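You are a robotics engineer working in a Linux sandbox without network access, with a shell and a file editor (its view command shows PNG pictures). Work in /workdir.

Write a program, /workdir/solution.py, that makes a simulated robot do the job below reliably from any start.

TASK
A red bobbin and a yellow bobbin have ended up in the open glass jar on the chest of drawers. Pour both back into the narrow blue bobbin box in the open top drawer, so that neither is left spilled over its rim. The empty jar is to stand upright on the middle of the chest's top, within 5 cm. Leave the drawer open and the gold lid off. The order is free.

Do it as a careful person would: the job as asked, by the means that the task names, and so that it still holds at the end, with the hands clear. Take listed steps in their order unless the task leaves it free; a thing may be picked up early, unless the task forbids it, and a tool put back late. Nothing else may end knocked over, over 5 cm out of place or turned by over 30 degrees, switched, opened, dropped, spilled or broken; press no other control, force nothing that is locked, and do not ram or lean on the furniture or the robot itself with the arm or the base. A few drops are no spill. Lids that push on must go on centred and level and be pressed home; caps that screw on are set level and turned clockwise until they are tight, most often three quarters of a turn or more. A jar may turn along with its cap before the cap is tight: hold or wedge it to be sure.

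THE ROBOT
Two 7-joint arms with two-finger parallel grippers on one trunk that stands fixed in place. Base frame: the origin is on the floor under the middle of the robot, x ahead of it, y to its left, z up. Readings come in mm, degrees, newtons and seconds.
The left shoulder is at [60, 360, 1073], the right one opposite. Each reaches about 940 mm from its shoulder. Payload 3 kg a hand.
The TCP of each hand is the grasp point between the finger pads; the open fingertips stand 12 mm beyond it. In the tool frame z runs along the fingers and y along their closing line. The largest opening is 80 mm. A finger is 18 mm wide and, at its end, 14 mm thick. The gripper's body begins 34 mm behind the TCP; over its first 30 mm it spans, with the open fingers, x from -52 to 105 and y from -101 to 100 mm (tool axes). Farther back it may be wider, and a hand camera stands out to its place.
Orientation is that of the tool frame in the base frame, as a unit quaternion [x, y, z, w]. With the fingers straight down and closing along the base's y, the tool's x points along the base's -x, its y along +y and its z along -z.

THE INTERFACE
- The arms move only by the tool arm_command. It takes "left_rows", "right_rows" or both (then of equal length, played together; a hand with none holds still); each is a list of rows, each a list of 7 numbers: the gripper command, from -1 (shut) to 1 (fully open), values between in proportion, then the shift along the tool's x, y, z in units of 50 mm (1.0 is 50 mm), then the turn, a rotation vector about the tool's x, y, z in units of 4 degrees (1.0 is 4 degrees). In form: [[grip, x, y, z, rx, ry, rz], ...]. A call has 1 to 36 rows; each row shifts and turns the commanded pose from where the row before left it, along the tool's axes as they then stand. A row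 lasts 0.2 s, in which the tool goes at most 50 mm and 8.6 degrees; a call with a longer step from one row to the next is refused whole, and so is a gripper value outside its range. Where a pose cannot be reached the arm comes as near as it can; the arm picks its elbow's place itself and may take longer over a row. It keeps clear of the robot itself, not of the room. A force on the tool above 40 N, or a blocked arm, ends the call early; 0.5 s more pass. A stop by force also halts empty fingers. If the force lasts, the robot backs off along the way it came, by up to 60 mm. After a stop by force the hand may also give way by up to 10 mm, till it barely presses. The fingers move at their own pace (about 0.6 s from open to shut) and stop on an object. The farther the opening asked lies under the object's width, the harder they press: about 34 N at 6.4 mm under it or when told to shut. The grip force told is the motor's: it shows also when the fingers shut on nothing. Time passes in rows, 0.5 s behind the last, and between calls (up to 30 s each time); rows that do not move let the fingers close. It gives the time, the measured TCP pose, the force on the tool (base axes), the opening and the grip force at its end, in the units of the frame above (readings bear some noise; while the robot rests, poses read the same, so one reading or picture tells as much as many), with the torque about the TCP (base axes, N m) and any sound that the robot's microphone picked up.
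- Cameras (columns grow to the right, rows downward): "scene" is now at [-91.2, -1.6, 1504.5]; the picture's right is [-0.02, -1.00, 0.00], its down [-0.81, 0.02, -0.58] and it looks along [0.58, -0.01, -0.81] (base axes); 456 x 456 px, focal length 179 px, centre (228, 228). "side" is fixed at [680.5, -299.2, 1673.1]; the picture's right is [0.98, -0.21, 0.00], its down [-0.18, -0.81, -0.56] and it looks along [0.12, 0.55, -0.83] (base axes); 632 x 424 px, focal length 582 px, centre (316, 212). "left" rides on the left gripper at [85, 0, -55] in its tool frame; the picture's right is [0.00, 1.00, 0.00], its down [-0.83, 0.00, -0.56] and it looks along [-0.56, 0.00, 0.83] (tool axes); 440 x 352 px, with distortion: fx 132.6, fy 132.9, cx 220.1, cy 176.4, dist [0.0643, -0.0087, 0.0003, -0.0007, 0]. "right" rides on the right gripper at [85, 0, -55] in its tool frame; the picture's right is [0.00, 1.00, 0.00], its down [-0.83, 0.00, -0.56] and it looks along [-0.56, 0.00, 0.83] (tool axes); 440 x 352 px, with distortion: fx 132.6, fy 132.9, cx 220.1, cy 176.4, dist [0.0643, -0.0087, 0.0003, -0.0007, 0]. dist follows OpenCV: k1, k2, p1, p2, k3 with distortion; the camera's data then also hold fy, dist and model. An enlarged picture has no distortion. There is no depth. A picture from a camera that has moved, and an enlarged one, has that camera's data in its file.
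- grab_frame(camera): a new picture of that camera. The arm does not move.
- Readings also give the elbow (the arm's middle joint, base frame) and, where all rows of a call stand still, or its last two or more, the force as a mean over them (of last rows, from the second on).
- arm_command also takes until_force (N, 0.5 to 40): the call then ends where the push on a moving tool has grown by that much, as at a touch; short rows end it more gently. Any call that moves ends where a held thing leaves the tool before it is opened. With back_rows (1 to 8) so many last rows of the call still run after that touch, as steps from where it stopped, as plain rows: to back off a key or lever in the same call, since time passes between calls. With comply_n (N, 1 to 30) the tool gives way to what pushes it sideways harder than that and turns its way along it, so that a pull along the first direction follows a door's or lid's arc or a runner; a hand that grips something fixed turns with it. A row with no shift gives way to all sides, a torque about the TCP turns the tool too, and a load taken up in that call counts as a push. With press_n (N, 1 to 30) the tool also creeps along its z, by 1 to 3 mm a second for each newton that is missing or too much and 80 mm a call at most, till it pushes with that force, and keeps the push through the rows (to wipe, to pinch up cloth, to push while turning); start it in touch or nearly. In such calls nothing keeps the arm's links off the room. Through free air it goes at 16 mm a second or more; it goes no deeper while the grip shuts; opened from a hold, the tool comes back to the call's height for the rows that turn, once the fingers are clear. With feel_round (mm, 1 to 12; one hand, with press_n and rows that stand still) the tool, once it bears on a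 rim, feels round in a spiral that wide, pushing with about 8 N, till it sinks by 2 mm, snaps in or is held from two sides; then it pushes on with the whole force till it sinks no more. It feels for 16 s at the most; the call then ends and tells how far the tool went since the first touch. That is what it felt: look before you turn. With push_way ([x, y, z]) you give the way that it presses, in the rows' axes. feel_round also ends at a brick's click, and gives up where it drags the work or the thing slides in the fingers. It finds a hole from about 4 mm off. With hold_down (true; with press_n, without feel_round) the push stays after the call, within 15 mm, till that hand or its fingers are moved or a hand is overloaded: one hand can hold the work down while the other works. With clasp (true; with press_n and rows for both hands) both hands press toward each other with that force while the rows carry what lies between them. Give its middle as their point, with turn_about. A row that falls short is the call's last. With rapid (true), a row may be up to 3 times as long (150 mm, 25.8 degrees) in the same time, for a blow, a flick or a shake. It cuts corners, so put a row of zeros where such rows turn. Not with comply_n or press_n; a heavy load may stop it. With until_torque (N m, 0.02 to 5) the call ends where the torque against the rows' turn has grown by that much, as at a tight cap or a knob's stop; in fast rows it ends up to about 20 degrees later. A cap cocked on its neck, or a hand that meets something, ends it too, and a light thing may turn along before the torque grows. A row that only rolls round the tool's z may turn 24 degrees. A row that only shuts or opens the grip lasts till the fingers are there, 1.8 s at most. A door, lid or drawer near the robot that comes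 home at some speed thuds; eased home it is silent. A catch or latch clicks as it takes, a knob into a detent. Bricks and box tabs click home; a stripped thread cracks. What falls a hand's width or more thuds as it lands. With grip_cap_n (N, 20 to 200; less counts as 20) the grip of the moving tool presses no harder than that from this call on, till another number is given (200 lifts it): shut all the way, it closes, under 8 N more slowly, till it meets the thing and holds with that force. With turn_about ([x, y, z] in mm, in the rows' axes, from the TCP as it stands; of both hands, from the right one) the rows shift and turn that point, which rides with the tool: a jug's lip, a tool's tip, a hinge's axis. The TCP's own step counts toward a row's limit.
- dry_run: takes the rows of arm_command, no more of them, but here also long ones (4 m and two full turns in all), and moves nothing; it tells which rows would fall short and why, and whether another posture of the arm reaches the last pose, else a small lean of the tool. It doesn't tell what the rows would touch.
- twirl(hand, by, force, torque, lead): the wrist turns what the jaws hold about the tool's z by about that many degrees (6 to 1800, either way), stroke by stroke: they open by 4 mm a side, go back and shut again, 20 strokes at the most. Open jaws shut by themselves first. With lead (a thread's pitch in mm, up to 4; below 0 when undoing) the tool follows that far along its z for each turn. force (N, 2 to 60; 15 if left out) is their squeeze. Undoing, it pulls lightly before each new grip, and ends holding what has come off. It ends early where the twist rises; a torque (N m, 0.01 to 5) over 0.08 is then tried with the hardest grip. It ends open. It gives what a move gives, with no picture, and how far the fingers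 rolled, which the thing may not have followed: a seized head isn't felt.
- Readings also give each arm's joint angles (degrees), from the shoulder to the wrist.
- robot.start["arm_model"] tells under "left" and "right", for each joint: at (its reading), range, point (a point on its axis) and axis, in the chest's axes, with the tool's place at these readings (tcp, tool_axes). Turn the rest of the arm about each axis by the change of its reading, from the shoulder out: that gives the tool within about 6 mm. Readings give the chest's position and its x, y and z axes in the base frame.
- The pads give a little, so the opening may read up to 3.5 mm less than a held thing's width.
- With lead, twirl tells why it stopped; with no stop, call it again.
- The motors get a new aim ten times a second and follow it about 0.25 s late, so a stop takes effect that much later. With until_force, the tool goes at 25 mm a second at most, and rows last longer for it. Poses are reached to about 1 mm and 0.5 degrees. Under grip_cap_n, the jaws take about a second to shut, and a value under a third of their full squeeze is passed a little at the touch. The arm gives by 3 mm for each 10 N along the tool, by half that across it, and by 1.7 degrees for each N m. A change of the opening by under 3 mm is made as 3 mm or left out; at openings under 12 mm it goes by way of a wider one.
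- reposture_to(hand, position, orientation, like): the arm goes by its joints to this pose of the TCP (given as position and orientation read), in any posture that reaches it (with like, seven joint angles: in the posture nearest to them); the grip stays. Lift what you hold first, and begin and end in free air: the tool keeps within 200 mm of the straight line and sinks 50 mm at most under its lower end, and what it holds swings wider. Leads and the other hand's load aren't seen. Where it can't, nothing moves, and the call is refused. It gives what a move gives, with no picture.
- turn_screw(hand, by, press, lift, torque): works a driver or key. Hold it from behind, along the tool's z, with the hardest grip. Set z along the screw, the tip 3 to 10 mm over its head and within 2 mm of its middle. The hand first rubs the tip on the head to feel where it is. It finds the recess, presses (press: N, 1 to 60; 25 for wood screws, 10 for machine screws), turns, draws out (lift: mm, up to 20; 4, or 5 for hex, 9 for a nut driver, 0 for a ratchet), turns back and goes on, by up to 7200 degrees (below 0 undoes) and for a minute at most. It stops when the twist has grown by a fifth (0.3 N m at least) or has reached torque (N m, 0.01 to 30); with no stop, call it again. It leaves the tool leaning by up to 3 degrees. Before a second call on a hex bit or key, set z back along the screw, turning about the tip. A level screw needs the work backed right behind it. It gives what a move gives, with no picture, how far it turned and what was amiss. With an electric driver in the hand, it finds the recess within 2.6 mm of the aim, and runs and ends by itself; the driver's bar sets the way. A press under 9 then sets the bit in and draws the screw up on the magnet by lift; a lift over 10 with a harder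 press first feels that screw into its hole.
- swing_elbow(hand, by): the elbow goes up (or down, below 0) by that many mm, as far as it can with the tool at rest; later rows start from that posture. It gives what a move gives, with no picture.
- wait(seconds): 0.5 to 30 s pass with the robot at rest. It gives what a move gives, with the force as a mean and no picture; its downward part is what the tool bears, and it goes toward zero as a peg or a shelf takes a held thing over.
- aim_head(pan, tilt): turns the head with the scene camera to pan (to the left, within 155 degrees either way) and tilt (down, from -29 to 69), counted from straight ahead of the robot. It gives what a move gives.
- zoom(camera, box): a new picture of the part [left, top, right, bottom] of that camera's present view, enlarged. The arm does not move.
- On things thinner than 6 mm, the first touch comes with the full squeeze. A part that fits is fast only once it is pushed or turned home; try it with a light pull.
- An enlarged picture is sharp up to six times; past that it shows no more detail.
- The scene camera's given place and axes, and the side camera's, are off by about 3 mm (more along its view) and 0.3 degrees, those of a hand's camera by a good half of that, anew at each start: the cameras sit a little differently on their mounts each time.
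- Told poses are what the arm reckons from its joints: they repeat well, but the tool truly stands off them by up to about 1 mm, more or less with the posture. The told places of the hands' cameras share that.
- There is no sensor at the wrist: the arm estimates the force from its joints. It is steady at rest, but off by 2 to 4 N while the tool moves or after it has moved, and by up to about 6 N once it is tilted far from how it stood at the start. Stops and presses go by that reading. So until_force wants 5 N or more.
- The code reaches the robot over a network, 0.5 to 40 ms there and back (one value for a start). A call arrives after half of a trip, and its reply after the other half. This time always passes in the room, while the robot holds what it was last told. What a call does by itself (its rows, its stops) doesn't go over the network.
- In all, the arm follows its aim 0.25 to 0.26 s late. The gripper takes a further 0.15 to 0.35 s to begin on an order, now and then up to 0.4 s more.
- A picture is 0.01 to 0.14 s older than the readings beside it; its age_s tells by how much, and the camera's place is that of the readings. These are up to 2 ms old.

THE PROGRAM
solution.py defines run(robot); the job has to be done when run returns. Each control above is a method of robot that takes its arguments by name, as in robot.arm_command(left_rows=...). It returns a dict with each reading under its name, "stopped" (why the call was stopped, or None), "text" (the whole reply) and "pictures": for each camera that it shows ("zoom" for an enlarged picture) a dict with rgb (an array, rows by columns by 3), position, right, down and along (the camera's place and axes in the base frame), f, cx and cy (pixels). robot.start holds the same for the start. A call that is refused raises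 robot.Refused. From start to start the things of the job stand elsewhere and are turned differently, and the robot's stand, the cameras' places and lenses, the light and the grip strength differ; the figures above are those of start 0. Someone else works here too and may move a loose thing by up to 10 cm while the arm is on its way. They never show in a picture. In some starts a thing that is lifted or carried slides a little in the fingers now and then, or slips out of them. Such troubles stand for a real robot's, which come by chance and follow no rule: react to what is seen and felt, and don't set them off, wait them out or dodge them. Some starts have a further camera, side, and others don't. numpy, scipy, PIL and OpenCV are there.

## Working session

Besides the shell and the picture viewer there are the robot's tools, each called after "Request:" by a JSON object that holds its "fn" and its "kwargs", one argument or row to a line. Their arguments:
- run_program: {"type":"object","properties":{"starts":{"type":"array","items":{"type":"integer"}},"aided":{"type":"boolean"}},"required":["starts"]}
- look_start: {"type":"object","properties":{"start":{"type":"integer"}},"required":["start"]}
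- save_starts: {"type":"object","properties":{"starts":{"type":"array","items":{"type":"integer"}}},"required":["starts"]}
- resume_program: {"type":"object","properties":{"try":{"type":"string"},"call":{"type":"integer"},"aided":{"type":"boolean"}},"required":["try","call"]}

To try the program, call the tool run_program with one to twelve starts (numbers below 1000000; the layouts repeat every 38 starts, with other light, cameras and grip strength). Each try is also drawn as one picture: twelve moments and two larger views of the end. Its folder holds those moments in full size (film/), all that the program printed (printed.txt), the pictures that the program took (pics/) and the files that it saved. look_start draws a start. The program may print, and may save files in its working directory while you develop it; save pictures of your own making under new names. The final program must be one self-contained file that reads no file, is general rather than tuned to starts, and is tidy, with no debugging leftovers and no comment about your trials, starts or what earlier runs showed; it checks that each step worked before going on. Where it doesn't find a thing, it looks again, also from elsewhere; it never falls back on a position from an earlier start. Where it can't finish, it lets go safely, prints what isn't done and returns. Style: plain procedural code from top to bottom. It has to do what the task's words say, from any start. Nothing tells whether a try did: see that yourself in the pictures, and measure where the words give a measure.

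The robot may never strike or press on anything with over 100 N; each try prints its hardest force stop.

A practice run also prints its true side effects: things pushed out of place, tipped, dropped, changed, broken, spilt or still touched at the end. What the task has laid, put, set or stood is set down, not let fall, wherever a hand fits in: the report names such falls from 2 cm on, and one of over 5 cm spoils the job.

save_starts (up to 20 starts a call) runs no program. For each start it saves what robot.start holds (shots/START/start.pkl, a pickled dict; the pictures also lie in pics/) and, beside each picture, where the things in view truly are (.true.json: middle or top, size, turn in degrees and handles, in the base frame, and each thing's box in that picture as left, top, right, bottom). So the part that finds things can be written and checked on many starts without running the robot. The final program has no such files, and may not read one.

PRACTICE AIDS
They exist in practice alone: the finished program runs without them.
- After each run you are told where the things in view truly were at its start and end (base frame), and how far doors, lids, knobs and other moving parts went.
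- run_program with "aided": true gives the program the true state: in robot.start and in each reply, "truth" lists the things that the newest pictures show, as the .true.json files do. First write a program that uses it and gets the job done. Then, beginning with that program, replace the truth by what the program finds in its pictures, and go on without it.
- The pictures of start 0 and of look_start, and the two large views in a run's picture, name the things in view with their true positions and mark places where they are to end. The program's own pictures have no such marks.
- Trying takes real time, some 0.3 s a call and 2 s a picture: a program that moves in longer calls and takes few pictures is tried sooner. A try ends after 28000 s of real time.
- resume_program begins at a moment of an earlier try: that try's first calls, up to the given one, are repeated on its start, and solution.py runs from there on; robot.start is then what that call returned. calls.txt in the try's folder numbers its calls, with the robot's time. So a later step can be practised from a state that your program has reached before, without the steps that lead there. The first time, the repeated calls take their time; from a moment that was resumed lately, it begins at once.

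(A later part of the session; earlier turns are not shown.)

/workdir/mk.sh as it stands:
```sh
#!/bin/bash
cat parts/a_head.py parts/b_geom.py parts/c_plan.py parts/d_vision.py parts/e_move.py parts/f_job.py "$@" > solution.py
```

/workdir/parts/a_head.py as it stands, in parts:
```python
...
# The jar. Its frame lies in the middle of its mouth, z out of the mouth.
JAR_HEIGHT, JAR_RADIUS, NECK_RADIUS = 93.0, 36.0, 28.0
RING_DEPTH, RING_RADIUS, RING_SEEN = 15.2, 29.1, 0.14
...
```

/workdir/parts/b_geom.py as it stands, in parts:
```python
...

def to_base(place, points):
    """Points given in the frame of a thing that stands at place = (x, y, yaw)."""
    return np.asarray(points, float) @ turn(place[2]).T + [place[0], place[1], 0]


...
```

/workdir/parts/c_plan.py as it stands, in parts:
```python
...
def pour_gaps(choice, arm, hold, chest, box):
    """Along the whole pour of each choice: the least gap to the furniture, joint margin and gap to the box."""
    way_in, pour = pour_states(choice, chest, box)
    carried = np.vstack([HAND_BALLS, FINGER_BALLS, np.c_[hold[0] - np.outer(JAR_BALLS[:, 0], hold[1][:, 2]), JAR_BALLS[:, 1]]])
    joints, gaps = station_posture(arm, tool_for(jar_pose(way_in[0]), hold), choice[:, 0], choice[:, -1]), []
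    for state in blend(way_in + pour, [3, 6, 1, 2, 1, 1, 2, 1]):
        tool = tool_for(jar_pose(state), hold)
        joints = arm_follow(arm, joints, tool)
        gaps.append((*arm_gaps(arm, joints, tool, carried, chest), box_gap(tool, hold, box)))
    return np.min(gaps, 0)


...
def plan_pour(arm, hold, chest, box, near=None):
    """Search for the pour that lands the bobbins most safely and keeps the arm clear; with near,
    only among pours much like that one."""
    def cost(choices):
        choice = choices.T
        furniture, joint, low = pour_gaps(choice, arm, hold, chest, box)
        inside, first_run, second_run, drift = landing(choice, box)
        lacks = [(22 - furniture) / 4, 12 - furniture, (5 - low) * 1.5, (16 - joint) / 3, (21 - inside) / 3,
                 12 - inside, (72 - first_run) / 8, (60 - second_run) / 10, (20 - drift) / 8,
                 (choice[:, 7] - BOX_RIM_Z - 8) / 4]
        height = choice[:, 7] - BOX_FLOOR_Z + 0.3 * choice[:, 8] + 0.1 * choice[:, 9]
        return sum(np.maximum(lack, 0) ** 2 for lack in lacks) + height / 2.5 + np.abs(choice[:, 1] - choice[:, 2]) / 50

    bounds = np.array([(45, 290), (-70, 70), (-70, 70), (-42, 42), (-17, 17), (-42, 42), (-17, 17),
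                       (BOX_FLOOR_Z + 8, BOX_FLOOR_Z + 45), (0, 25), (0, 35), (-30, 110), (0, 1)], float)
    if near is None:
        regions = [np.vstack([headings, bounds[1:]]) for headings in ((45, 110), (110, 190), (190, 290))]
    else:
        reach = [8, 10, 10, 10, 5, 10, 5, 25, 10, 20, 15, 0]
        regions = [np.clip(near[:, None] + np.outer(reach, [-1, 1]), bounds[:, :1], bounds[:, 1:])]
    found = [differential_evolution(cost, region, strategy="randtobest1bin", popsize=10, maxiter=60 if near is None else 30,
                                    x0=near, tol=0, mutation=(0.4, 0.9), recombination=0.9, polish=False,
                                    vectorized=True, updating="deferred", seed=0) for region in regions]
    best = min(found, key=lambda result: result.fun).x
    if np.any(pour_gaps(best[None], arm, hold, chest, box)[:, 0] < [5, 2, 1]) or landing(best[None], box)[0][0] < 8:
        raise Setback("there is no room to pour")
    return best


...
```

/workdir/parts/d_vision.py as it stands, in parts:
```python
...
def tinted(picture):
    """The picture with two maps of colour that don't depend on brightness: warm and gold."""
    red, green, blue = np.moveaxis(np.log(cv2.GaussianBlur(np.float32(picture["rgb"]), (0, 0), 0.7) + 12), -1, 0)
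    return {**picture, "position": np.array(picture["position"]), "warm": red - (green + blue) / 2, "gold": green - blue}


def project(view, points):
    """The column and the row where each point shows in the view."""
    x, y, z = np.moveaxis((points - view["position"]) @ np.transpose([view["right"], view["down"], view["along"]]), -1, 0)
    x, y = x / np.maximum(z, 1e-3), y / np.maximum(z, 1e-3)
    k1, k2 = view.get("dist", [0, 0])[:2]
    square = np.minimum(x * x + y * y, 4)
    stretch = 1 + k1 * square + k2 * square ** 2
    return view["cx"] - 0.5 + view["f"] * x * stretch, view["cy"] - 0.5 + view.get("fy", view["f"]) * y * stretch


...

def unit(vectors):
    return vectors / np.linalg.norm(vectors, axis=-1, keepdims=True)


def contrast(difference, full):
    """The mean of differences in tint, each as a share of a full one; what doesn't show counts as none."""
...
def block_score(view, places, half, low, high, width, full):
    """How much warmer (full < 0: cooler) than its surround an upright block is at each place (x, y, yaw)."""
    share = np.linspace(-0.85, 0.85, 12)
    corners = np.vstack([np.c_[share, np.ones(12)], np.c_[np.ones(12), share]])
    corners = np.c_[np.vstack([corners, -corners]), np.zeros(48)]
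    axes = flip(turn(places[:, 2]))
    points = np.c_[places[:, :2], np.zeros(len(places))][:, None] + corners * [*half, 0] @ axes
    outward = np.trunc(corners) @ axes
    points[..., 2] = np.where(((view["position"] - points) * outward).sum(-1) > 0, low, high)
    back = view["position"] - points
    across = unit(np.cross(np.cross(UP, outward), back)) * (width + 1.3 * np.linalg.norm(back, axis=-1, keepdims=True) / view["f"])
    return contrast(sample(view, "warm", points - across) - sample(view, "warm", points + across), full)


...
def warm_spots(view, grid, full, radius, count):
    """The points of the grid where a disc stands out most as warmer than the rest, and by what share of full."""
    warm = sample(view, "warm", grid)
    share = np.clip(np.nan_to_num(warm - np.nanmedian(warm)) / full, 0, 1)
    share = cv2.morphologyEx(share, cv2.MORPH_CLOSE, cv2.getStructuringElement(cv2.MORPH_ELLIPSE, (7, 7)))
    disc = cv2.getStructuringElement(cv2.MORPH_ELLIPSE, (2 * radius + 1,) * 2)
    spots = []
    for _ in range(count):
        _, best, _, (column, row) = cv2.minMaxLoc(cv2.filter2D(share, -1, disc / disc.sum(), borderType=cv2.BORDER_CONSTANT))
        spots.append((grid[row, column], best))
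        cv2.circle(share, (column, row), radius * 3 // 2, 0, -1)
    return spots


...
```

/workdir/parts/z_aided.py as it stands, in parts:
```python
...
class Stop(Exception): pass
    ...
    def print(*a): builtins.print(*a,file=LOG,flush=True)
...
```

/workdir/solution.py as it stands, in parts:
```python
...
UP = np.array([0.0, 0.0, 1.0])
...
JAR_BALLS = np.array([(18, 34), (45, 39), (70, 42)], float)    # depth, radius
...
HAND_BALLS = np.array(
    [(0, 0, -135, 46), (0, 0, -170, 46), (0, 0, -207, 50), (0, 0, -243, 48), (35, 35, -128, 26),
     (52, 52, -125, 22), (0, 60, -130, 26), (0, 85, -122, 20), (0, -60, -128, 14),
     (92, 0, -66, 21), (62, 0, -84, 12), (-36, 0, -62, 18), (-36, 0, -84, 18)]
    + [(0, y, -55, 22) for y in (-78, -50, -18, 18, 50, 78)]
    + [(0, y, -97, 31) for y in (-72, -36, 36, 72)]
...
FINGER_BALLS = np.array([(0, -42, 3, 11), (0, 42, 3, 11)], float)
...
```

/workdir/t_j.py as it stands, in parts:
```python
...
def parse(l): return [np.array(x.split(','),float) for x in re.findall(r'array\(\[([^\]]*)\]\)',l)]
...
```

```bash
cd /workdir && cat parts/f_job.py; echo ------; cat parts/y_dev.py; cat summ.py; ls runs | tail
```

```text
# ---------------------------------------------------------------- the steps of the job

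def upright(spot, above=0.0, behind=0.0):
    """The state of a jar that is upright over a spot of the top, with the hand at its side."""
    lip = np.r_[spot[:2], TOP_Z + JAR_HEIGHT + above] + (NECK_RADIUS - behind) * turn(GRASP_HEADING)[:, 0]
    return np.r_[lip, GRASP_HEADING, 0, 0]


def beside(spot, above=0.0, behind=0.0):
    """The tool's pose for grasping a jar that stands on a spot, raised and drawn back."""
    return tool_for(jar_pose(upright(spot, above, behind)), hold_with(np.zeros(4)))


def holds_jar(now, by_body=False):
    """Whether the fingers' opening fits the jar, or with by_body its body rather than its neck."""
    return (65 if by_body else 45) < now["left_opening"] < 77


def see_hold(view, now):
    """The jar's pose in the tool frame."""
    slide, score = find_slide(view, tool_pose(now))
    if score < 0.25 or not holds_jar(now):
        raise Setback("the jar isn't seen in the fingers")
    return hold_with(slide)


def withdraw(robot, now):
    """Open the hand and draw it back and up from the top."""
    set_fingers(robot, now, OPEN)
    position, rotation = tool_pose(now)
    back = turn(GRASP_HEADING)[:, 0] * -65
    move(robot, now, [(position + back, rotation), (position + 1.6 * back + 80 * UP, rotation)], OPEN, step=15)


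def survey(robot, now):
    """Look down on the drawer and give the places of the chest and of the box."""
    move(robot, now, [(RIGHT_REST, tool_pose(now, "right")[1])], OPEN, step=45, hand="right")
    if now["left_position"][2] < 975:
        withdraw(robot, now)
    for spot in DRAWER_LOOKOUTS:
        take_posture(robot, now, (spot, turn(0, 180)), POSTURE_DOWN)
        view = look(robot)
        chest, chest_score = find_chest(view)
        box, box_score = find_box(view, np.r_[to_base(chest, DRAWER_MIDDLE)[:2], 0], (160, 280))
        if chest_score > 0.25 and box_score > 0.3:
            return chest, box
    raise Setback("the chest with the box in its drawer isn't seen")


def seek_jar(robot, now, chest):
    """Search the top part by part, from one lookout after the other, and give the jar's spot."""
    for spot in TOP_LOOKOUTS:
        take_posture(robot, now, (spot, beside(spot)[1]), POSTURE_LEVEL)
        view = look(robot)
        for part in to_base(chest, TOP_PARTS):
            jar, score = find_jar(enlarge(robot, view, part, 250), part, (130, 200))
            if score > RING_SEEN:
                return jar
    raise Setback("no upright jar is seen on the chest")


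def set_down(robot, now, spot):
    """Lower the held jar onto a spot of the top until it is seen to stand level there."""
    for _ in range(5):
        hold = see_hold(look(robot), now)
        mouth, axes = jar_at(tool_pose(now), hold)
        if mouth[2] < TOP_Z + JAR_HEIGHT + 6 and axes[2, 2] > np.cos(np.radians(8)):
            return
        move(robot, now, [tool_for(jar_pose(upright(spot, LIFT)), hold)], SHUT)
        move(robot, now, [tool_for(jar_pose(upright(spot, 15)), see_hold(look(robot), now))], SHUT, step=15)
        lower(robot, now, 28)


def pick_jar(robot, now, chest):
    """Grasp the jar from the side and lift it. Look at each step of the way, since it may be moved,
    and begin again if it slides down in the fingers."""
    jar = seek_jar(robot, now, chest)
    for _ in range(6):
        for above, behind, step, leeway in ((80, 110, 35, 20), (0, 65, 25, 12), (0, 0, 10, 10)):
            move(robot, now, [beside(jar, above, behind)], OPEN, step)
            seen, score = find_jar(look(robot), jar, (120, 120))
            if score < RING_SEEN or np.linalg.norm(seen - jar) > leeway:
                break
            jar = seen
        else:
            move(robot, now, [beside(jar)], OPEN, step=5)
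            set_fingers(robot, now, SHUT)
            now.update(robot.arm_command(left_rows=rows_through(tool_pose(now), [beside(jar, LIFT)], SHUT, 10, 5)))
            if holds_jar(now, by_body=True):
                return see_hold(look(robot), now)
            if holds_jar(now):
                set_down(robot, now, jar)
        if not above:
            withdraw(robot, now)
        jar = seen if score >= RING_SEEN else seek_jar(robot, now, chest)
    raise Setback("the jar can't be taken")


def refit_pour(robot, now, arm, chest, box, choice):
    """Look at the held jar and the box from near by, and fit the pour to them."""
    if not holds_jar(now, by_body=True):
        raise Setback("the jar has slid down in the fingers")
    view = look(robot)
    hold = see_hold(view, now)
    seen, score = find_box(without_jar(view, jar_at(tool_pose(now), hold)), box, (110, 110))
    along, across, _ = np.abs(from_base(box, seen))
    # A faint find may lack both ends of the box: it confirms the place, but doesn't better it.
    plain = score > 0.28
    if score < 0.1 or max(across, abs(seen[2] - box[2])) > 15 or along > (15 if plain else 40):
        raise Setback("the box isn't where it was")
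    box = seen if plain else box
    return hold, box, plan_pour(arm, hold, chest, box, near=choice)


def pour_route(choice, chest, box):
    """The states of the way in and of the pour, and those of the way back, which lies a little higher."""
    way_in, pour = ([state[0] for state in states] for states in pour_states(choice[None], chest, box))
    return way_in, pour, way_in[-1:] + [state + [0, 0, 12, 0, 0, 0] for state in pour]


def tip_out(robot, now, hold, pour, shake):
    """Tilt the jar slowly over the box, and shake it to help a bobbin past its shoulder."""
    move(robot, now, [tool_for(jar_pose(pour[0]), hold)], SHUT, step=12, spin=3)
    sway = np.r_[shake * turn(pour[0][3])[:, 0], 0, 0, 0]
    for states in (pour[:-1], pour[-2:]):
        move(robot, now, jar_path(hold, states), SHUT, step=6, spin=1.5)
        middle = states[-1] + [0, 0, 2, 0, 0, 0]
        move(robot, now, jar_path(hold, [middle] + [middle + sway, middle - sway] * 3 + [middle]), SHUT)


def jar_is_empty(robot, now):
    """Look into the held jar through its mouth."""
    view = look(robot)
    mouth, axes = jar_at(tool_pose(now), see_hold(view, now))
    grid = flat_grid((23, 23))
    grid[np.linalg.norm(grid, axis=-1) > 23] = np.nan
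    return warm_spots(view, (grid - RING_DEPTH * UP) @ axes.T + mouth, 0.15, 4, 1)[0][1] < 0.3


def pour_bobbins(robot, now, arm, hold, chest, box, choice):
    """Take the jar into the drawer, pour, and bring it out again; tell whether it is seen to be empty."""
    way_in, pour, way_back = pour_route(choice, chest, box)
    lifted = upright(jar_at(tool_pose(now), hold)[0], LIFT)
    move(robot, now, jar_path(hold, [lifted, HALFWAY, way_in[0]]), SHUT)
    joints = np.array(now["left_joint angles"])
    try:
        swing_to(robot, now, station_posture(arm, tool_for(jar_pose(way_in[:1]), hold), choice[0], choice[-1])[0])
        move(robot, now, jar_path(hold, way_in[:2]), SHUT)
        hold, box, choice = refit_pour(robot, now, arm, chest, box, choice)
        way_in, pour, way_back = pour_route(choice, chest, box)
        move(robot, now, jar_path(hold, way_in[1:]), SHUT, step=30)
        for shake in (5, 7, 9):
            hold, box, choice = refit_pour(robot, now, arm, chest, box, choice)
            way_in, pour, way_back = pour_route(choice, chest, box)
            tip_out(robot, now, hold, pour, shake)
            retrace(robot, now, jar_path(hold, way_back))
            if jar_is_empty(robot, now):
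                return True
        return False
    finally:
        retrace(robot, now, jar_path(hold, way_in + way_back[1:]))
        swing_to(robot, now, joints)
        move(robot, now, jar_path(hold, [way_in[0], HALFWAY]), SHUT)


def stand_jar(robot, now, chest):
    """Set the held jar down on the middle of the top, let go, and see that it stands there."""
    set_down(robot, now, chest)
    withdraw(robot, now)
    jar, score = find_jar(look(robot), chest, (120, 120))
    if score < RING_SEEN or np.linalg.norm(jar - chest[:2]) > 35:
        raise Setback("the jar isn't seen upright on the middle of the top")


def see_bobbins(robot, now, box):
    """Look into the box from above, and again from aside unless both bobbins show. Give its place,
    how many bobbins lie side by side in it, and where the plainest of them is."""
    for aside in (0, -100):
        take_posture(robot, now, (np.array([box[0] + 30, box[1] + aside, 1020]), turn(0, 180)), POSTURE_DOWN)
        view = enlarge(robot, look(robot), np.r_[box[:2], BOX_RIM_Z], 110)
        box, score = find_box(view, box, (50, 50))
        if score < 0.25:
            raise Setback("the box isn't where it was")
        count, spot = find_bobbins(view, box)
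        if count == 2:
            break
    return box, count, spot


def stroke_bobbin(robot, now, arm, chest, box, spot):
    """Draw the shut fingertips over a bobbin just above the rim, to push it off one that lies under it."""
    posture, path = plan_stroke(arm, chest, box, spot)
    move(robot, now, path[:1], SHUT)
    joints = np.array(now["left_joint angles"])
    swing_to(robot, now, posture)
    try:
        move(robot, now, path[1:4], SHUT, step=25)
        move(robot, now, path[4:], SHUT, step=4)
    finally:
        retrace(robot, now, path[:4])
        swing_to(robot, now, joints)


def run(robot):
    now, arm = dict(robot.start), arm_model(robot.start)
    emptied, stood, stroked, inside = False, False, False, 0
    # After a setback, a jar still in the hand is stood first. The last two attempts only put things in order.
    for attempts_left in range(7, -1, -1):
        try:
            if not holds_jar(now):
                chest, box = survey(robot, now)
                if attempts_left > 1 and not (emptied and stood):
                    choice = None if emptied else plan_pour(arm, hold_with(np.zeros(4)), chest, box)
                    stood = False
                    hold = pick_jar(robot, now, chest)
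                    emptied = emptied or pour_bobbins(robot, now, arm, hold, chest, box, choice)
            if holds_jar(now):
                stand_jar(robot, now, chest)
                stood = True
            box, inside, spot = see_bobbins(robot, now, box)
            if emptied and inside == 1 and not stroked:
                stroked = True
                stroke_bobbin(robot, now, arm, chest, box, spot)
                box, inside, spot = see_bobbins(robot, now, box)
            if stood and (emptied or inside == 2):
                break
        except (Setback, robot.Refused) as setback:
            print("Setback:", setback)
            now.update(robot.wait(seconds=1))
            if now["left_position"][2] < TOP_Z:
                print("The hand can't be drawn out of the drawer.")
                break
    if holds_jar(now) and lower(robot, now, 140):
        robot.arm_command(left_rows=[[OPEN, 0, 0, 0, 0, 0, 0]] * 2)
    if inside < 2:
        print(f"Not done: {inside} of the two bobbins seen lying in the box.")
    if not stood:
        print("Not done: the jar doesn't stand on the middle of the top.")
------


import builtins,time as _t
np.set_printoptions(precision=1,suppress=True,linewidth=200)
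_L=[]
def _log(*a):
    if not _L: _L.append(open("log.txt","w"))
    builtins.print(*a,file=_L[0],flush=True)
def _wrap(name,show):
    f=globals()[name]
    def g(*a,**k):
        t=_t.time();r=f(*a,**k);_log(name,show(r,a,k),'%.1fs'%(_t.time()-t));return r
    globals()[name]=g
for _n in ('find_chest','find_box','find_jar','find_slide'): _wrap(_n,lambda r,a,k:(r[0],round(float(r[1]),2)))
_wrap('warm_spots',lambda r,a,k:[(p,round(s,2)) for p,s in r])
_wrap('plan_pour',lambda r,a,k:(r,np.ravel(pour_gaps(r[None],*a[:4])),np.ravel(landing(r[None],a[3]))))
_note=note
def note(now,r):
    _log('   ',r['time'],r['stopped'],np.array(r['left_position']),np.array(r['left_joint angles']),r['left_force'],r['left_opening'],[l for l in r['text'].split('\n') if l and not l.startswith(('left','right','time','chest','head'))])
    _note(now,r)
import sys,glob,re
for f in sorted(sum([glob.glob(f'runs/{a}_start*/log.txt') for a in sys.argv[1:]],[]),key=lambda f:(f[5:8],int(re.findall(r'start(\d+)',f)[0]))):
    L=open(f).read().split('\n');looks=[l.split() for l in L if l.startswith('    ')]
    out=f.split('/')[1]+' '
    for l in L:
        if l.startswith('    '):
            n=l.split()[0]
            if n=='142' or n.startswith('shake'): out+=f"{n}:{l.count(chr(39)+'B')} "
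            if n in('low','over'): out+=n+' '+re.sub(r'\s+',' ',l[l.index('jar')+4:l.index(' box')])+' '
            if n=='low2': out+=l[l.index('[((') if '[((' in l else l.index('[(['):].replace("'B', ",'').replace('.0','')+' '
    print(out)
018_start88
018_start89
018_start90
018_start91
019_start10
019_start17
019_start19
019_start21
019_start4
019_start9
```

```bash
cd /workdir && python3 - <<'E'
import re
def sub(f,a,b):
    s=open(f).read(); assert s.count(a)==1,(f,a,s.count(a)); open(f,'w').write(s.replace(a,b))
sub('parts/c_plan.py',"""    carried = np.vstack([HAND_BALLS, FINGER_BALLS, np.c_[hold[0] - np.outer(JAR_BALLS[:, 0], hold[1][:, 2]), JAR_BALLS[:, 1]]])
""","""    jar_balls = np.c_[hold[0] - np.outer(JAR_BALLS[:, 0], hold[1][:, 2]), JAR_BALLS[:, 1]]
    carried = np.vstack([HAND_BALLS, FINGER_BALLS, jar_balls])
""")
sub('parts/c_plan.py',"""    found = [differential_evolution(cost, region, strategy="randtobest1bin", popsize=10, maxiter=60 if near is None else 30,
                                    x0=near, tol=0, mutation=(0.4, 0.9), recombination=0.9, polish=False,
                                    vectorized=True, updating="deferred", seed=0) for region in regions]
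""","""    found = [differential_evolution(cost, region, strategy="randtobest1bin", popsize=10, x0=near, tol=0,
                                    maxiter=60 if near is None else 30, mutation=(0.4, 0.9), recombination=0.9,
                                    polish=False, vectorized=True, updating="deferred", seed=0) for region in regions]
""")
sub('parts/d_vision.py',"""    return {**picture, "position": np.array(picture["position"]), "warm": red - (green + blue) / 2, "gold": green - blue}
""","""    warm, gold = red - (green + blue) / 2, green - blue
    return {**picture, "position": np.array(picture["position"]), "warm": warm, "gold": gold}
""")
sub('parts/d_vision.py',"""    x, y, z = np.moveaxis((points - view["position"]) @ np.transpose([view["right"], view["down"], view["along"]]), -1, 0)
""","""    axes = np.transpose([view["right"], view["down"], view["along"]])
    x, y, z = np.moveaxis((points - view["position"]) @ axes, -1, 0)
""")
sub('parts/d_vision.py',"""    across = unit(np.cross(np.cross(UP, outward), back)) * (width + 1.3 * np.linalg.norm(back, axis=-1, keepdims=True) / view["f"])
""","""    pixel = np.linalg.norm(back, axis=-1, keepdims=True) / view["f"]
    across = unit(np.cross(np.cross(UP, outward), back)) * (width + 1.3 * pixel)
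""")
sub('parts/d_vision.py',"""        _, best, _, (column, row) = cv2.minMaxLoc(cv2.filter2D(share, -1, disc / disc.sum(), borderType=cv2.BORDER_CONSTANT))
""","""        filled = cv2.filter2D(share, -1, disc / disc.sum(), borderType=cv2.BORDER_CONSTANT)
        _, best, _, (column, row) = cv2.minMaxLoc(filled)
""")
# move unit() to geometry
sub('parts/d_vision.py',"""def unit(vectors):
    return vectors / np.linalg.norm(vectors, axis=-1, keepdims=True)


""","")
sub('parts/b_geom.py',"""def to_base(place, points):""","""def unit(vectors):
    return vectors / np.linalg.norm(vectors, axis=-1, keepdims=True)


def to_base(place, points):""")
E
./mk.sh; awk 'length>120 {print FNR": "length}' solution.py
python3 - <<'E'
import ast,re
s=open('/workdir/solution.py').read()
t=ast.parse(s)
names=[]
for n in t.body:
    if isinstance(n,ast.Assign):
        for x in ast.walk(n.targets[0]):
            if isinstance(x,ast.Name): names.append(x.id)
    elif isinstance(n,(ast.FunctionDef,ast.ClassDef)): names.append(n.name)
    elif isinstance(n,(ast.Import,ast.ImportFrom)): names+= [a.asname or a.name for a in n.names]
used=[x.id for x in ast.walk(t) if isinstance(x,ast.Name) and isinstance(x.ctx,ast.Load)]
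print('unused',[n for n in names if n not in used])
import builtins
# undefined names / unused locals per function
for f in [n for n in t.body if isinstance(n,ast.FunctionDef)]:
    st={x.id for x in ast.walk(f) if isinstance(x,ast.Name) and isinstance(x.ctx,ast.Store)}|{a.arg for x in ast.walk(f) if isinstance(x,ast.arguments) for a in x.args}|{x.name for x in ast.walk(f) if isinstance(x,(ast.FunctionDef,ast.ExceptHandler))}
    ld={x.id for x in ast.walk(f) if isinstance(x,ast.Name) and isinstance(x.ctx,ast.Load)}
    u=ld-st-set(names)-set(dir(builtins)); v=st-ld-{'_',f.name,None}
    if u or v: print(f.name,'undef',u,'unusedlocal',v)
print([m.start() for m in re.finditer(r'\n\n\n\n',s)], repr(s[-30:]))
E
grep -n -B3 '^# ------' solution.py | head -50; python3 -c "import solution"
```

```text
unused ['JAR_RADIUS', 'run']
[] 'd on the middle of the top.")\n'
74-    """A step has not worked."""
75-
76-
77:# ---------------------------------------------------------------- geometry
--
119-    return np.sqrt((np.maximum(beyond, 0) ** 2).sum(-1)) + np.minimum(beyond.max(-1), 0)
120-
121-
122:# ---------------------------------------------------------------- the arm's model
--
182-    return np.minimum(hand_gap.min(1), jar_gap.min(1))
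183-
184-
185:# ---------------------------------------------------------------- planning the pour
--
304-    return posture[best], [(point[best], rotation[best]) for point in points]
305-
306-
307:# ---------------------------------------------------------------- seeing
--
453-    return 2 if both_threads else sum(share > 0.55 for _, share in spots), spots[0][0]
454-
455-
456:# ---------------------------------------------------------------- moving
--
532-                raise
533-
534-
535:# ---------------------------------------------------------------- the steps of the job
```

```bash
cd /workdir && sed -i 's/^JAR_HEIGHT, JAR_RADIUS, NECK_RADIUS = 93.0, 36.0, 28.0/JAR_HEIGHT, NECK_RADIUS = 93.0, 28.0/' parts/a_head.py && ./mk.sh && python3 -c "import solution" && md5sum solution.py && cp solution.py v/final_a.py
```

```text
f23eaf5b6ecc70b9df251745652e1329  solution.py
```

Request:
{"fn": "run_program", "kwargs": {
  "starts": [92,93,94,95,96,97,98,99,100,101,102,103]
}}

```text
start 92: the program ran to its end; ended at 105 s after 50 calls; force stops 0; side effects: none; picture: runs/020_start92/film.png
truly, at the start (base frame, mm): button jar middle [718.0, 150.0, 896.0], turned -90.0 degrees; bobbin box top [541.0, 285.0, 638.0], turned 42.0 degrees; cloth chest top top [848.0, 270.0, 850.0], turned -90.0 degrees; thread bobbin middle [718.0, 163.0, 860.0], turned -90.0 degrees; bobbin box middle [541.0, 285.0, 643.0], turned 42.0 degrees; thread bobbin middle [718.0, 137.0, 860.0], turned -90.0 degrees; jar lid middle [818.0, 30.0, 857.0], turned -90.0 degrees
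truly, at the end (base frame, mm): button jar middle [838.0, 270.0, 896.0], turned -88.0 degrees; bobbin box top [541.0, 285.0, 638.0], turned 42.0 degrees; cloth chest top top [848.0, 270.0, 850.0], turned -90.0 degrees; thread bobbin middle [535.0, 302.0, 645.0], turned -36.0 degrees; bobbin box middle [541.0, 285.0, 643.0], turned 42.0 degrees; thread bobbin middle [557.0, 307.0, 645.0], turned -131.0 degrees; top cloth chest drawer middle [473.0, 270.0, 684.0], slid to 310.0 (shut 0.0, open 313.0); jar lid middle [818.0, 30.0, 857.0], turned -90.0 degrees
truly, parts that move: top cloth chest drawer slides from 0 (shut) to 313 (open) mm: 310 at the start, 310 to 310 on the way, 310 at the end; middle cloth chest drawer slides from 0 (shut) to 313 (open) mm: 0 at the start, 0 to 0 on the way, 0 at the end

start 93: the program ran to its end; ended at 107 s after 49 calls; force stops 0; side effects: none; picture: runs/020_start93/film.png
truly, at the start (base frame, mm): button jar middle [684.0, 200.0, 896.0], turned -90.0 degrees; bobbin box top [518.0, 411.0, 638.0], turned 93.0 degrees; cloth chest top top [848.0, 320.0, 850.0], turned -90.0 degrees; thread bobbin middle [684.0, 213.0, 860.0], turned -90.0 degrees; bobbin box middle [518.0, 411.0, 643.0], turned 93.0 degrees; thread bobbin middle [684.0, 187.0, 860.0], turned -90.0 degrees; jar lid middle [784.0, 80.0, 857.0], turned -90.0 degrees
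truly, at the end (base frame, mm): button jar middle [846.0, 324.0, 896.0], turned -90.0 degrees; bobbin box top [518.0, 411.0, 638.0], turned 93.0 degrees; cloth chest top top [848.0, 320.0, 850.0], turned -90.0 degrees; thread bobbin middle [533.0, 447.0, 649.0], turned -50.0 degrees; bobbin box middle [518.0, 411.0, 643.0], turned 93.0 degrees; thread bobbin middle [509.0, 437.0, 645.0], turned -26.0 degrees; top cloth chest drawer middle [473.0, 320.0, 684.0], slid to 310.0 (shut 0.0, open 313.0); jar lid middle [784.0, 80.0, 857.0], turned -90.0 degrees
truly, parts that move: top cloth chest drawer slides from 0 (shut) to 313 (open) mm: 310 at the start, 310 to 310 on the way, 310 at the end; middle cloth chest drawer slides from 0 (shut) to 313 (open) mm: 0 at the start, 0 to 0 on the way, 0 at the end

start 94: the program ran to its end; ended at 150 s after 68 calls; force stops 0; side effects: none; picture: runs/020_start94/film.png
truly, at the start (base frame, mm): button jar middle [750.0, 94.0, 896.0], turned -90.0 degrees; bobbin box top [566.0, 350.0, 638.0], turned 82.0 degrees; cloth chest top top [848.0, 270.0, 850.0], turned -90.0 degrees; thread bobbin middle [750.0, 107.0, 860.0], turned -90.0 degrees; bobbin box middle [566.0, 350.0, 643.0], turned 82.0 degrees; thread bobbin middle [750.0, 81.0, 860.0], turned -90.0 degrees; jar lid middle [850.0, -26.0, 857.0], turned -90.0 degrees; top cloth chest drawer middle [473.0, 270.0, 684.0], slid to 310.0 (shut 0.0, open 313.0)
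truly, at the end (base frame, mm): button jar middle [849.0, 267.0, 896.0], turned -70.0 degrees; bobbin box top [566.0, 350.0, 638.0], turned 82.0 degrees; cloth chest top top [848.0, 270.0, 850.0], turned -90.0 degrees; thread bobbin middle [563.0, 370.0, 645.0], turned 13.0 degrees; bobbin box middle [566.0, 350.0, 643.0], turned 82.0 degrees; thread bobbin middle [562.0, 340.0, 650.0], turned -62.0 degrees; top cloth chest drawer middle [473.0, 270.0, 684.0], slid to 310.0 (shut 0.0, open 313.0)
truly, parts that move: top cloth chest drawer slides from 0 (shut) to 313 (open) mm: 310 at the start, 310 to 310 on the way, 310 at the end; middle cloth chest drawer slides from 0 (shut) to 313 (open) mm: 0 at the start, 0 to 0 on the way, 0 at the end
Setback: stopped in row 6 (left hand): the held thing left the tool; the commanded pose is now the measured one

start 95: the program ran to its end; ended at 106 s after 47 calls; force stops 0; side effects: none; picture: runs/020_start95/film.png
truly, at the start (base frame, mm): button jar middle [719.0, 150.0, 896.0], turned -90.0 degrees; bobbin box top [559.0, 431.0, 638.0], turned -151.0 degrees; cloth chest top top [848.0, 270.0, 850.0], turned -90.0 degrees; thread bobbin middle [719.0, 163.0, 860.0], turned -90.0 degrees; bobbin box middle [559.0, 431.0, 643.0], turned -151.0 degrees; thread bobbin middle [719.0, 137.0, 860.0], turned -90.0 degrees; jar lid middle [819.0, 30.0, 857.0], turned -90.0 degrees
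truly, at the end (base frame, mm): button jar middle [851.0, 269.0, 896.0], turned -89.0 degrees; bobbin box top [559.0, 431.0, 638.0], turned -151.0 degrees; cloth chest top top [848.0, 270.0, 850.0], turned -90.0 degrees; thread bobbin middle [543.0, 437.0, 645.0], turned 20.0 degrees; bobbin box middle [559.0, 431.0, 643.0], turned -151.0 degrees; thread bobbin middle [523.0, 424.0, 645.0], turned -39.0 degrees; top cloth chest drawer middle [472.0, 270.0, 684.0], slid to 310.0 (shut 0.0, open 313.0)
truly, parts that move: top cloth chest drawer slides from 0 (shut) to 313 (open) mm: 310 at the start, 310 to 310 on the way, 310 at the end; middle cloth chest drawer slides from 0 (shut) to 313 (open) mm: 0 at the start, 0 to 0 on the way, 0 at the end

start 96: the program ran to its end; ended at 102 s after 49 calls; force stops 0; side effects: none; picture: runs/020_start96/film.png
truly, at the start (base frame, mm): button jar middle [750.0, 66.0, 896.0], turned -90.0 degrees; bobbin box top [626.0, 333.0, 638.0], turned 146.0 degrees; cloth chest top top [848.0, 270.0, 850.0], turned -90.0 degrees; bobbin box middle [626.0, 333.0, 643.0], turned 146.0 degrees; thread bobbin middle [750.0, 53.0, 860.0], turned -90.0 degrees; jar lid middle [850.0, -54.0, 857.0], turned -90.0 degrees
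truly, at the end (base frame, mm): button jar middle [844.0, 267.0, 896.0], turned -90.0 degrees; bobbin box top [626.0, 333.0, 638.0], turned 146.0 degrees; cloth chest top top [848.0, 270.0, 850.0], turned -90.0 degrees; thread bobbin middle [607.0, 341.0, 645.0], turned 67.0 degrees; bobbin box middle [626.0, 333.0, 643.0], turned 146.0 degrees; thread bobbin middle [599.0, 372.0, 645.0], turned 22.0 degrees; top cloth chest drawer middle [473.0, 270.0, 684.0], slid to 310.0 (shut 0.0, open 313.0)
truly, parts that move: top cloth chest drawer slides from 0 (shut) to 313 (open) mm: 310 at the start, 310 to 310 on the way, 310 at the end; middle cloth chest drawer slides from 0 (shut) to 313 (open) mm: 0 at the start, 0 to 0 on the way, 0 at the end

start 97: the program ran to its end; ended at 105 s after 50 calls; force stops 0; side effects: none; picture: runs/020_start97/film.png
truly, at the start (base frame, mm): button jar middle [668.0, 150.0, 896.0], turned -90.0 degrees; bobbin box top [627.0, 335.0, 638.0], turned 52.0 degrees; cloth chest top top [848.0, 270.0, 850.0], turned -90.0 degrees; thread bobbin middle [668.0, 163.0, 860.0], turned -90.0 degrees; bobbin box middle [627.0, 335.0, 643.0], turned 52.0 degrees; thread bobbin middle [668.0, 137.0, 860.0], turned -90.0 degrees; jar lid middle [768.0, 30.0, 857.0], turned -90.0 degrees
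truly, at the end (base frame, mm): button jar middle [848.0, 269.0, 896.0], turned -90.0 degrees; bobbin box top [627.0, 335.0, 638.0], turned 52.0 degrees; cloth chest top top [848.0, 270.0, 850.0], turned -90.0 degrees; thread bobbin middle [618.0, 336.0, 645.0], turned -88.0 degrees; bobbin box middle [627.0, 335.0, 643.0], turned 52.0 degrees; thread bobbin middle [636.0, 374.0, 649.0], turned -94.0 degrees; jar lid middle [768.0, 30.0, 857.0], turned -90.0 degrees; top cloth chest drawer middle [472.0, 270.0, 684.0], slid to 310.0 (shut 0.0, open 313.0)
truly, parts that move: top cloth chest drawer slides from 0 (shut) to 313 (open) mm: 310 at the start, 310 to 310 on the way, 310 at the end; middle cloth chest drawer slides from 0 (shut) to 313 (open) mm: 0 at the start, 0 to 0 on the way, 0 at the end

start 98: the program ran to its end; ended at 101 s after 48 calls; force stops 0; side effects: none; picture: runs/020_start98/film.png
truly, at the start (base frame, mm): button jar middle [789.0, 150.0, 896.0], turned -90.0 degrees; bobbin box top [528.0, 363.0, 638.0], turned 43.0 degrees; cloth chest top top [848.0, 270.0, 850.0], turned -90.0 degrees; thread bobbin middle [789.0, 163.0, 860.0], turned -90.0 degrees; bobbin box middle [528.0, 363.0, 643.0], turned 43.0 degrees; thread bobbin middle [789.0, 137.0, 860.0], turned -90.0 degrees; jar lid middle [889.0, 30.0, 857.0], turned -90.0 degrees
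truly, at the end (base frame, mm): button jar middle [850.0, 267.0, 896.0], turned -90.0 degrees; bobbin box top [528.0, 363.0, 638.0], turned 43.0 degrees; cloth chest top top [848.0, 270.0, 850.0], turned -90.0 degrees; thread bobbin middle [517.0, 371.0, 645.0], turned -89.0 degrees; bobbin box middle [528.0, 363.0, 643.0], turned 43.0 degrees; thread bobbin middle [568.0, 379.0, 649.0], turned -34.0 degrees; top cloth chest drawer middle [473.0, 270.0, 684.0], slid to 310.0 (shut 0.0, open 313.0)
truly, parts that move: top cloth chest drawer slides from 0 (shut) to 313 (open) mm: 310 at the start, 310 to 310 on the way, 310 at the end; middle cloth chest drawer slides from 0 (shut) to 313 (open) mm: 0 at the start, 0 to 0 on the way, 0 at the end

start 99: the program ran to its end; ended at 103 s after 48 calls; force stops 0; side effects: none; picture: runs/020_start99/film.png
truly, at the start (base frame, mm): button jar middle [761.0, 150.0, 896.0], turned -90.0 degrees; bobbin box top [603.0, 405.0, 638.0], turned 87.0 degrees; cloth chest top top [898.0, 270.0, 850.0], turned -90.0 degrees; thread bobbin middle [761.0, 163.0, 860.0], turned -90.0 degrees; bobbin box middle [603.0, 405.0, 643.0], turned 87.0 degrees; thread bobbin middle [761.0, 137.0, 860.0], turned -90.0 degrees; jar lid middle [861.0, 30.0, 857.0], turned -90.0 degrees
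truly, at the end (base frame, mm): button jar middle [901.0, 269.0, 896.0], turned -90.0 degrees; bobbin box top [603.0, 405.0, 638.0], turned 87.0 degrees; cloth chest top top [898.0, 270.0, 850.0], turned -90.0 degrees; thread bobbin middle [599.0, 410.0, 645.0], turned 30.0 degrees; bobbin box middle [603.0, 405.0, 643.0], turned 87.0 degrees; thread bobbin middle [588.0, 438.0, 650.0], turned 55.0 degrees; top cloth chest drawer middle [523.0, 270.0, 684.0], slid to 310.0 (shut 0.0, open 313.0)
truly, parts that move: top cloth chest drawer slides from 0 (shut) to 313 (open) mm: 310 at the start, 310 to 310 on the way, 310 at the end; middle cloth chest drawer slides from 0 (shut) to 313 (open) mm: 0 at the start, 0 to 0 on the way, 0 at the end

start 100: the program ran to its end; ended at 110 s after 50 calls; force stops 0; side effects: none; picture: runs/020_start100/film.png
truly, at the start (base frame, mm): button jar middle [717.0, 150.0, 896.0], turned -90.0 degrees; bobbin box top [560.0, 419.0, 638.0], turned -96.0 degrees; cloth chest top top [848.0, 270.0, 850.0], turned -90.0 degrees; thread bobbin middle [717.0, 163.0, 860.0], turned -90.0 degrees; bobbin box middle [560.0, 419.0, 643.0], turned -96.0 degrees; thread bobbin middle [717.0, 137.0, 860.0], turned -90.0 degrees; jar lid middle [817.0, 30.0, 857.0], turned -90.0 degrees
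truly, at the end (base frame, mm): button jar middle [851.0, 275.0, 896.0], turned -78.0 degrees; bobbin box top [560.0, 419.0, 638.0], turned -96.0 degrees; cloth chest top top [848.0, 270.0, 850.0], turned -90.0 degrees; thread bobbin middle [548.0, 438.0, 650.0], turned 180.0 degrees; bobbin box middle [560.0, 419.0, 643.0], turned -96.0 degrees; thread bobbin middle [551.0, 462.0, 650.0], turned -77.0 degrees; top cloth chest drawer middle [472.0, 270.0, 684.0], slid to 310.0 (shut 0.0, open 313.0)
truly, parts that move: top cloth chest drawer slides from 0 (shut) to 313 (open) mm: 310 at the start, 310 to 310 on the way, 310 at the end; middle cloth chest drawer slides from 0 (shut) to 313 (open) mm: 0 at the start, 0 to 0 on the way, 0 at the end

start 101: the program ran to its end; ended at 105 s after 48 calls; force stops 0; side effects: none; picture: runs/020_start101/film.png
truly, at the start (base frame, mm): button jar middle [750.0, 71.0, 896.0], turned -90.0 degrees; bobbin box top [532.0, 389.0, 638.0], turned 157.0 degrees; cloth chest top top [848.0, 270.0, 850.0], turned -90.0 degrees; thread bobbin middle [750.0, 84.0, 860.0], turned -90.0 degrees; bobbin box middle [532.0, 389.0, 643.0], turned 157.0 degrees; thread bobbin middle [750.0, 58.0, 860.0], turned -90.0 degrees; jar lid middle [850.0, -49.0, 857.0], turned -90.0 degrees; top cloth chest drawer middle [473.0, 270.0, 684.0], slid to 310.0 (shut 0.0, open 313.0)
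truly, at the end (base frame, mm): button jar middle [846.0, 259.0, 896.0], turned -90.0 degrees; bobbin box top [532.0, 389.0, 638.0], turned 157.0 degrees; cloth chest top top [848.0, 270.0, 850.0], turned -90.0 degrees; thread bobbin middle [531.0, 408.0, 645.0], turned 57.0 degrees; bobbin box middle [532.0, 389.0, 643.0], turned 157.0 degrees; thread bobbin middle [489.0, 386.0, 650.0], turned -25.0 degrees; top cloth chest drawer middle [473.0, 270.0, 684.0], slid to 310.0 (shut 0.0, open 313.0)
truly, parts that move: top cloth chest drawer slides from 0 (shut) to 313 (open) mm: 310 at the start, 310 to 310 on the way, 310 at the end; middle cloth chest drawer slides from 0 (shut) to 313 (open) mm: 0 at the start, 0 to 0 on the way, 0 at the end

start 102: the program ran to its end; ended at 105 s after 50 calls; force stops 0; side effects: none; picture: runs/020_start102/film.png
truly, at the start (base frame, mm): button jar middle [700.0, 134.0, 896.0], turned -90.0 degrees; bobbin box top [576.0, 344.0, 638.0], turned -104.0 degrees; cloth chest top top [798.0, 320.0, 850.0], turned -90.0 degrees; thread bobbin middle [700.0, 147.0, 860.0], turned -90.0 degrees; bobbin box middle [576.0, 344.0, 643.0], turned -104.0 degrees; thread bobbin middle [700.0, 121.0, 860.0], turned -90.0 degrees; jar lid middle [800.0, 14.0, 857.0], turned -90.0 degrees
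truly, at the end (base frame, mm): button jar middle [800.0, 320.0, 896.0], turned -84.0 degrees; bobbin box top [576.0, 344.0, 638.0], turned -104.0 degrees; cloth chest top top [798.0, 320.0, 850.0], turned -90.0 degrees; thread bobbin middle [561.0, 358.0, 650.0], turned -76.0 degrees; bobbin box middle [576.0, 344.0, 643.0], turned -104.0 degrees; thread bobbin middle [579.0, 345.0, 645.0], turned -130.0 degrees; top cloth chest drawer middle [423.0, 320.0, 684.0], slid to 310.0 (shut 0.0, open 313.0); jar lid middle [800.0, 14.0, 857.0], turned -90.0 degrees
truly, parts that move: top cloth chest drawer slides from 0 (shut) to 313 (open) mm: 310 at the start, 310 to 310 on the way, 310 at the end; middle cloth chest drawer slides from 0 (shut) to 313 (open) mm: 0 at the start, 0 to 0 on the way, 0 at the end

start 103: the program ran to its end; ended at 109 s after 48 calls; force stops 0; side effects: none; picture: runs/020_start103/film.png
truly, at the start (base frame, mm): button jar middle [800.0, 95.0, 896.0], turned -90.0 degrees; bobbin box top [548.0, 366.0, 638.0], turned -26.0 degrees; cloth chest top top [898.0, 270.0, 850.0], turned -90.0 degrees; thread bobbin middle [800.0, 108.0, 860.0], turned -90.0 degrees; bobbin box middle [548.0, 366.0, 643.0], turned -26.0 degrees; thread bobbin middle [800.0, 82.0, 860.0], turned -90.0 degrees; jar lid middle [900.0, -25.0, 857.0], turned -90.0 degrees; second window handle middle [444.0, 779.0, 1424.0], turned to 0.0 degrees (shut 0.0, open 90.0)
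truly, at the end (base frame, mm): button jar middle [900.0, 273.0, 896.0], turned -90.0 degrees; bobbin box top [548.0, 366.0, 638.0], turned -26.0 degrees; cloth chest top top [898.0, 270.0, 850.0], turned -90.0 degrees; thread bobbin middle [576.0, 364.0, 649.0], turned -129.0 degrees; bobbin box middle [548.0, 366.0, 643.0], turned -26.0 degrees; thread bobbin middle [545.0, 370.0, 645.0], turned 62.0 degrees; top cloth chest drawer middle [523.0, 270.0, 684.0], slid to 310.0 (shut 0.0, open 313.0)
truly, parts that move: second window handle turns from 0 (shut) to 90 (open) degrees: 0 at the start, 0 to 0 on the way, 0 at the end; top cloth chest drawer slides from 0 (shut) to 313 (open) mm: 310 at the start, 310 to 310 on the way, 310 at the end; middle cloth chest drawer slides from 0 (shut) to 313 (open) mm: 0 at the start, 0 to 0 on the way, 0 at the end
```

```bash
cd /workdir && ls runs/020_start94 && cat runs/020_start94/printed.txt && sed -n 1,40p runs/020_start94/calls.txt | cut -c1-170
python3 - <<'E'
import numpy as np
D={92:((838,270),(848,270),(541,285,42),[(535,302,645),(557,307,645)]),
93:((846,324),(848,320),(518,411,93),[(533,447,649),(509,437,645)]),
94:((849,267),(848,270),(566,350,82),[(563,370,645),(562,340,650)]),
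95:((851,269),(848,270),(559,431,-151),[(543,437,645),(523,424,645)]),
96:((844,267),(848,270),(626,333,146),[(607,341,645),(599,372,645)]),
97:((848,269),(848,270),(627,335,52),[(618,336,645),(636,374,649)]),
98:((850,267),(848,270),(528,363,43),[(517,371,645),(568,379,649)]),
99:((901,269),(898,270),(603,405,87),[(599,410,645),(588,438,650)]),
100:((851,275),(848,270),(560,419,-96),[(548,438,650),(551,462,650)]),
101:((846,259),(848,270),(532,389,157),[(531,408,645),(489,386,650)]),
102:((800,320),(798,320),(576,344,-104),[(561,358,650),(579,345,645)]),
103:((900,273),(898,270),(548,366,-26),[(576,364,649),(545,370,645)])}
for s,(j,t,b,bs) in D.items():
    a=np.radians(b[2]);R=np.array([[np.cos(a),-np.sin(a)],[np.sin(a),np.cos(a)]])
    print(s,'jar off',round(np.hypot(*np.subtract(j,t))),[(*np.round((np.array(p[:2])-b[:2])@R).tolist(),p[2]) for p in bs])
E
```

```text
calls.txt
film
film.png
pics
printed.txt
solution.py
Setback: stopped in row 6 (left hand): the held thing left the tool; the commanded pose is now the measured one
1 2.3 s arm_command
2 4.4 s reposture_to
3 4.4 s grab_frame
4 31.0 s reposture_to
5 31.1 s grab_frame
6 31.1 s zoom
7 33.2 s arm_command
8 33.2 s grab_frame
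9 34.8 s arm_command
10 34.8 s grab_frame
11 36.9 s arm_command
12 36.9 s grab_frame
13 37.7 s arm_command
14 39.4 s arm_command
15 40.9 s arm_command
16 40.9 s grab_frame
17 42.8 s arm_command
18 44.3 s wait
19 45.1 s arm_command
20 46.8 s arm_command
21 49.5 s arm_command
22 52.0 s reposture_to
23 52.1 s grab_frame
24 76.8 s reposture_to
25 76.8 s grab_frame
26 76.8 s zoom
27 77.9 s arm_command
28 78.0 s grab_frame
29 79.4 s arm_command
30 79.5 s grab_frame
31 81.5 s arm_command
32 81.5 s grab_frame
33 82.3 s arm_command
34 84.0 s arm_command
35 85.5 s arm_command
36 85.5 s grab_frame
37 90.5 s arm_command
38 92.0 s reposture_to
39 93.4 s reposture_to
40 94.8 s reposture_to
92 jar off 10 [(7.0, 17.0, 645), (27.0, 6.0, 645)]
93 jar off 4 [(35.0, -17.0, 649), (26.0, 8.0, 645)]
94 jar off 3 [(19.0, 6.0, 645), (-10.0, 3.0, 650)]
95 jar off 3 [(11.0, -13.0, 645), (35.0, -11.0, 645)]
96 jar off 5 [(20.0, 4.0, 645), (44.0, -17.0, 645)]
97 jar off 1 [(-5.0, 8.0, 645), (36.0, 17.0, 649)]
98 jar off 4 [(-3.0, 13.0, 645), (40.0, -16.0, 649)]
99 jar off 3 [(5.0, 4.0, 645), (32.0, 17.0, 650)]
100 jar off 6 [(-18.0, -14.0, 650), (-42.0, -13.0, 650)]
101 jar off 11 [(8.0, -17.0, 645), (38.0, 20.0, 650)]
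102 jar off 2 [(-10.0, -18.0, 650), (-2.0, 3.0, 645)]
103 jar off 4 [(26.0, 10.0, 649), (-4.0, 2.0, 645)]
```

View /workdir/runs/020_start94/film.png

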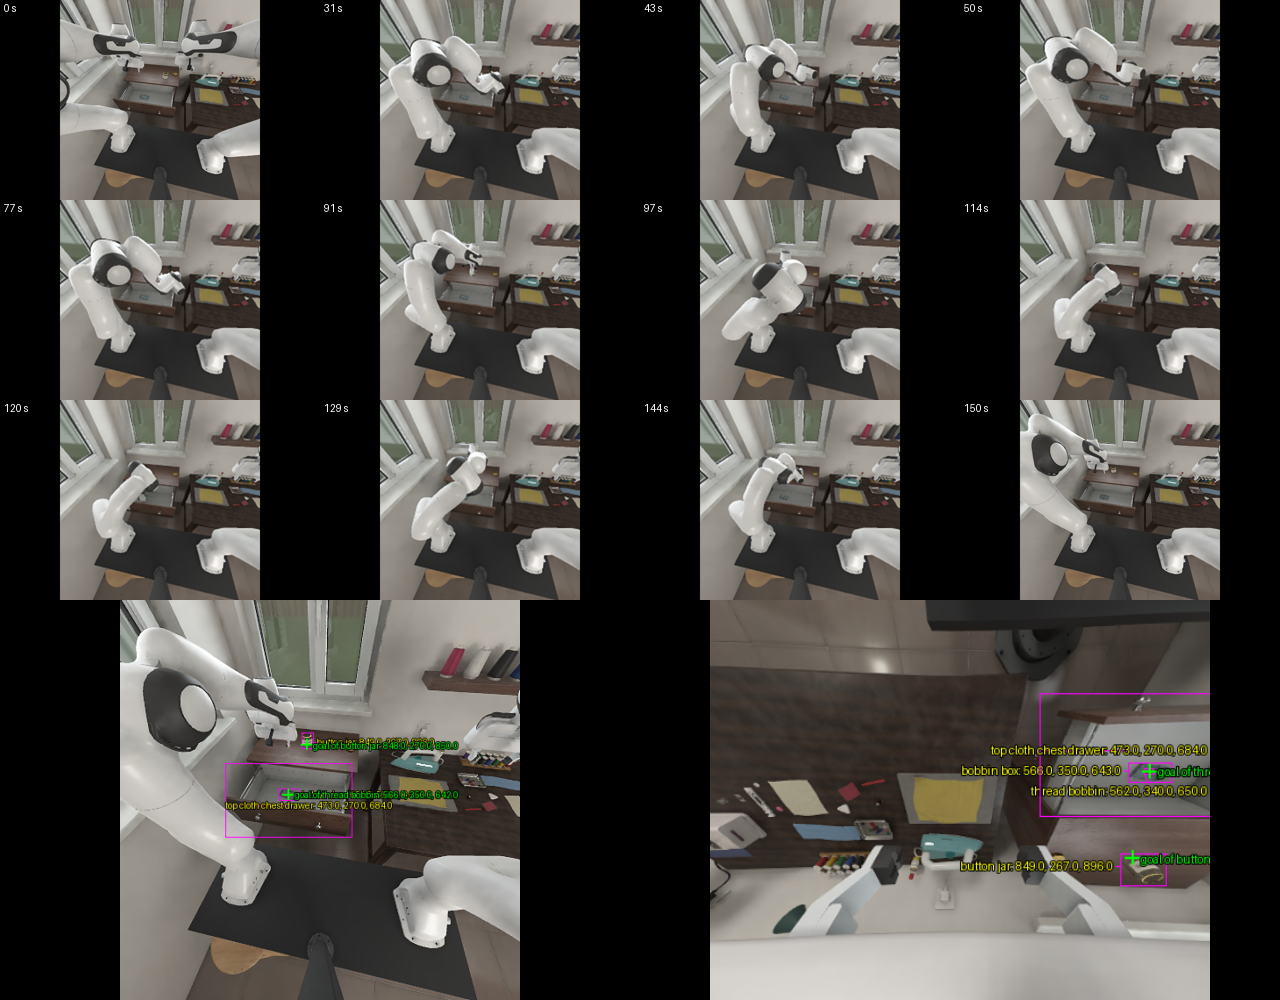

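```bash
cd /workdir && cat > lastzoom.py <<'E'
import sys,glob,re
from PIL import Image,ImageDraw
ds=sorted(sum([glob.glob(f'runs/{a}_start*') for a in sys.argv[1:]],[]),key=lambda d:int(re.findall(r'start(\d+)',d)[0]))
W=200;n=6;m=Image.new('RGB',(W*n,W*((len(ds)+n-1)//n)))
for i,d in enumerate(ds):
    f=sorted(glob.glob(d+'/pics/*zoom*.png'))[-1]
    im=Image.open(f).convert('RGB').resize((W,W));ImageDraw.Draw(im).text((3,3),d.split('start')[1],fill=(255,255,0))
    m.paste(im,(i%n*W,i//n*W))
m.save('v/lastzoom_'+'_'.join(sys.argv[1:])+'.png')
E
python3 lastzoom.py 020
```

```text
(no output)
```

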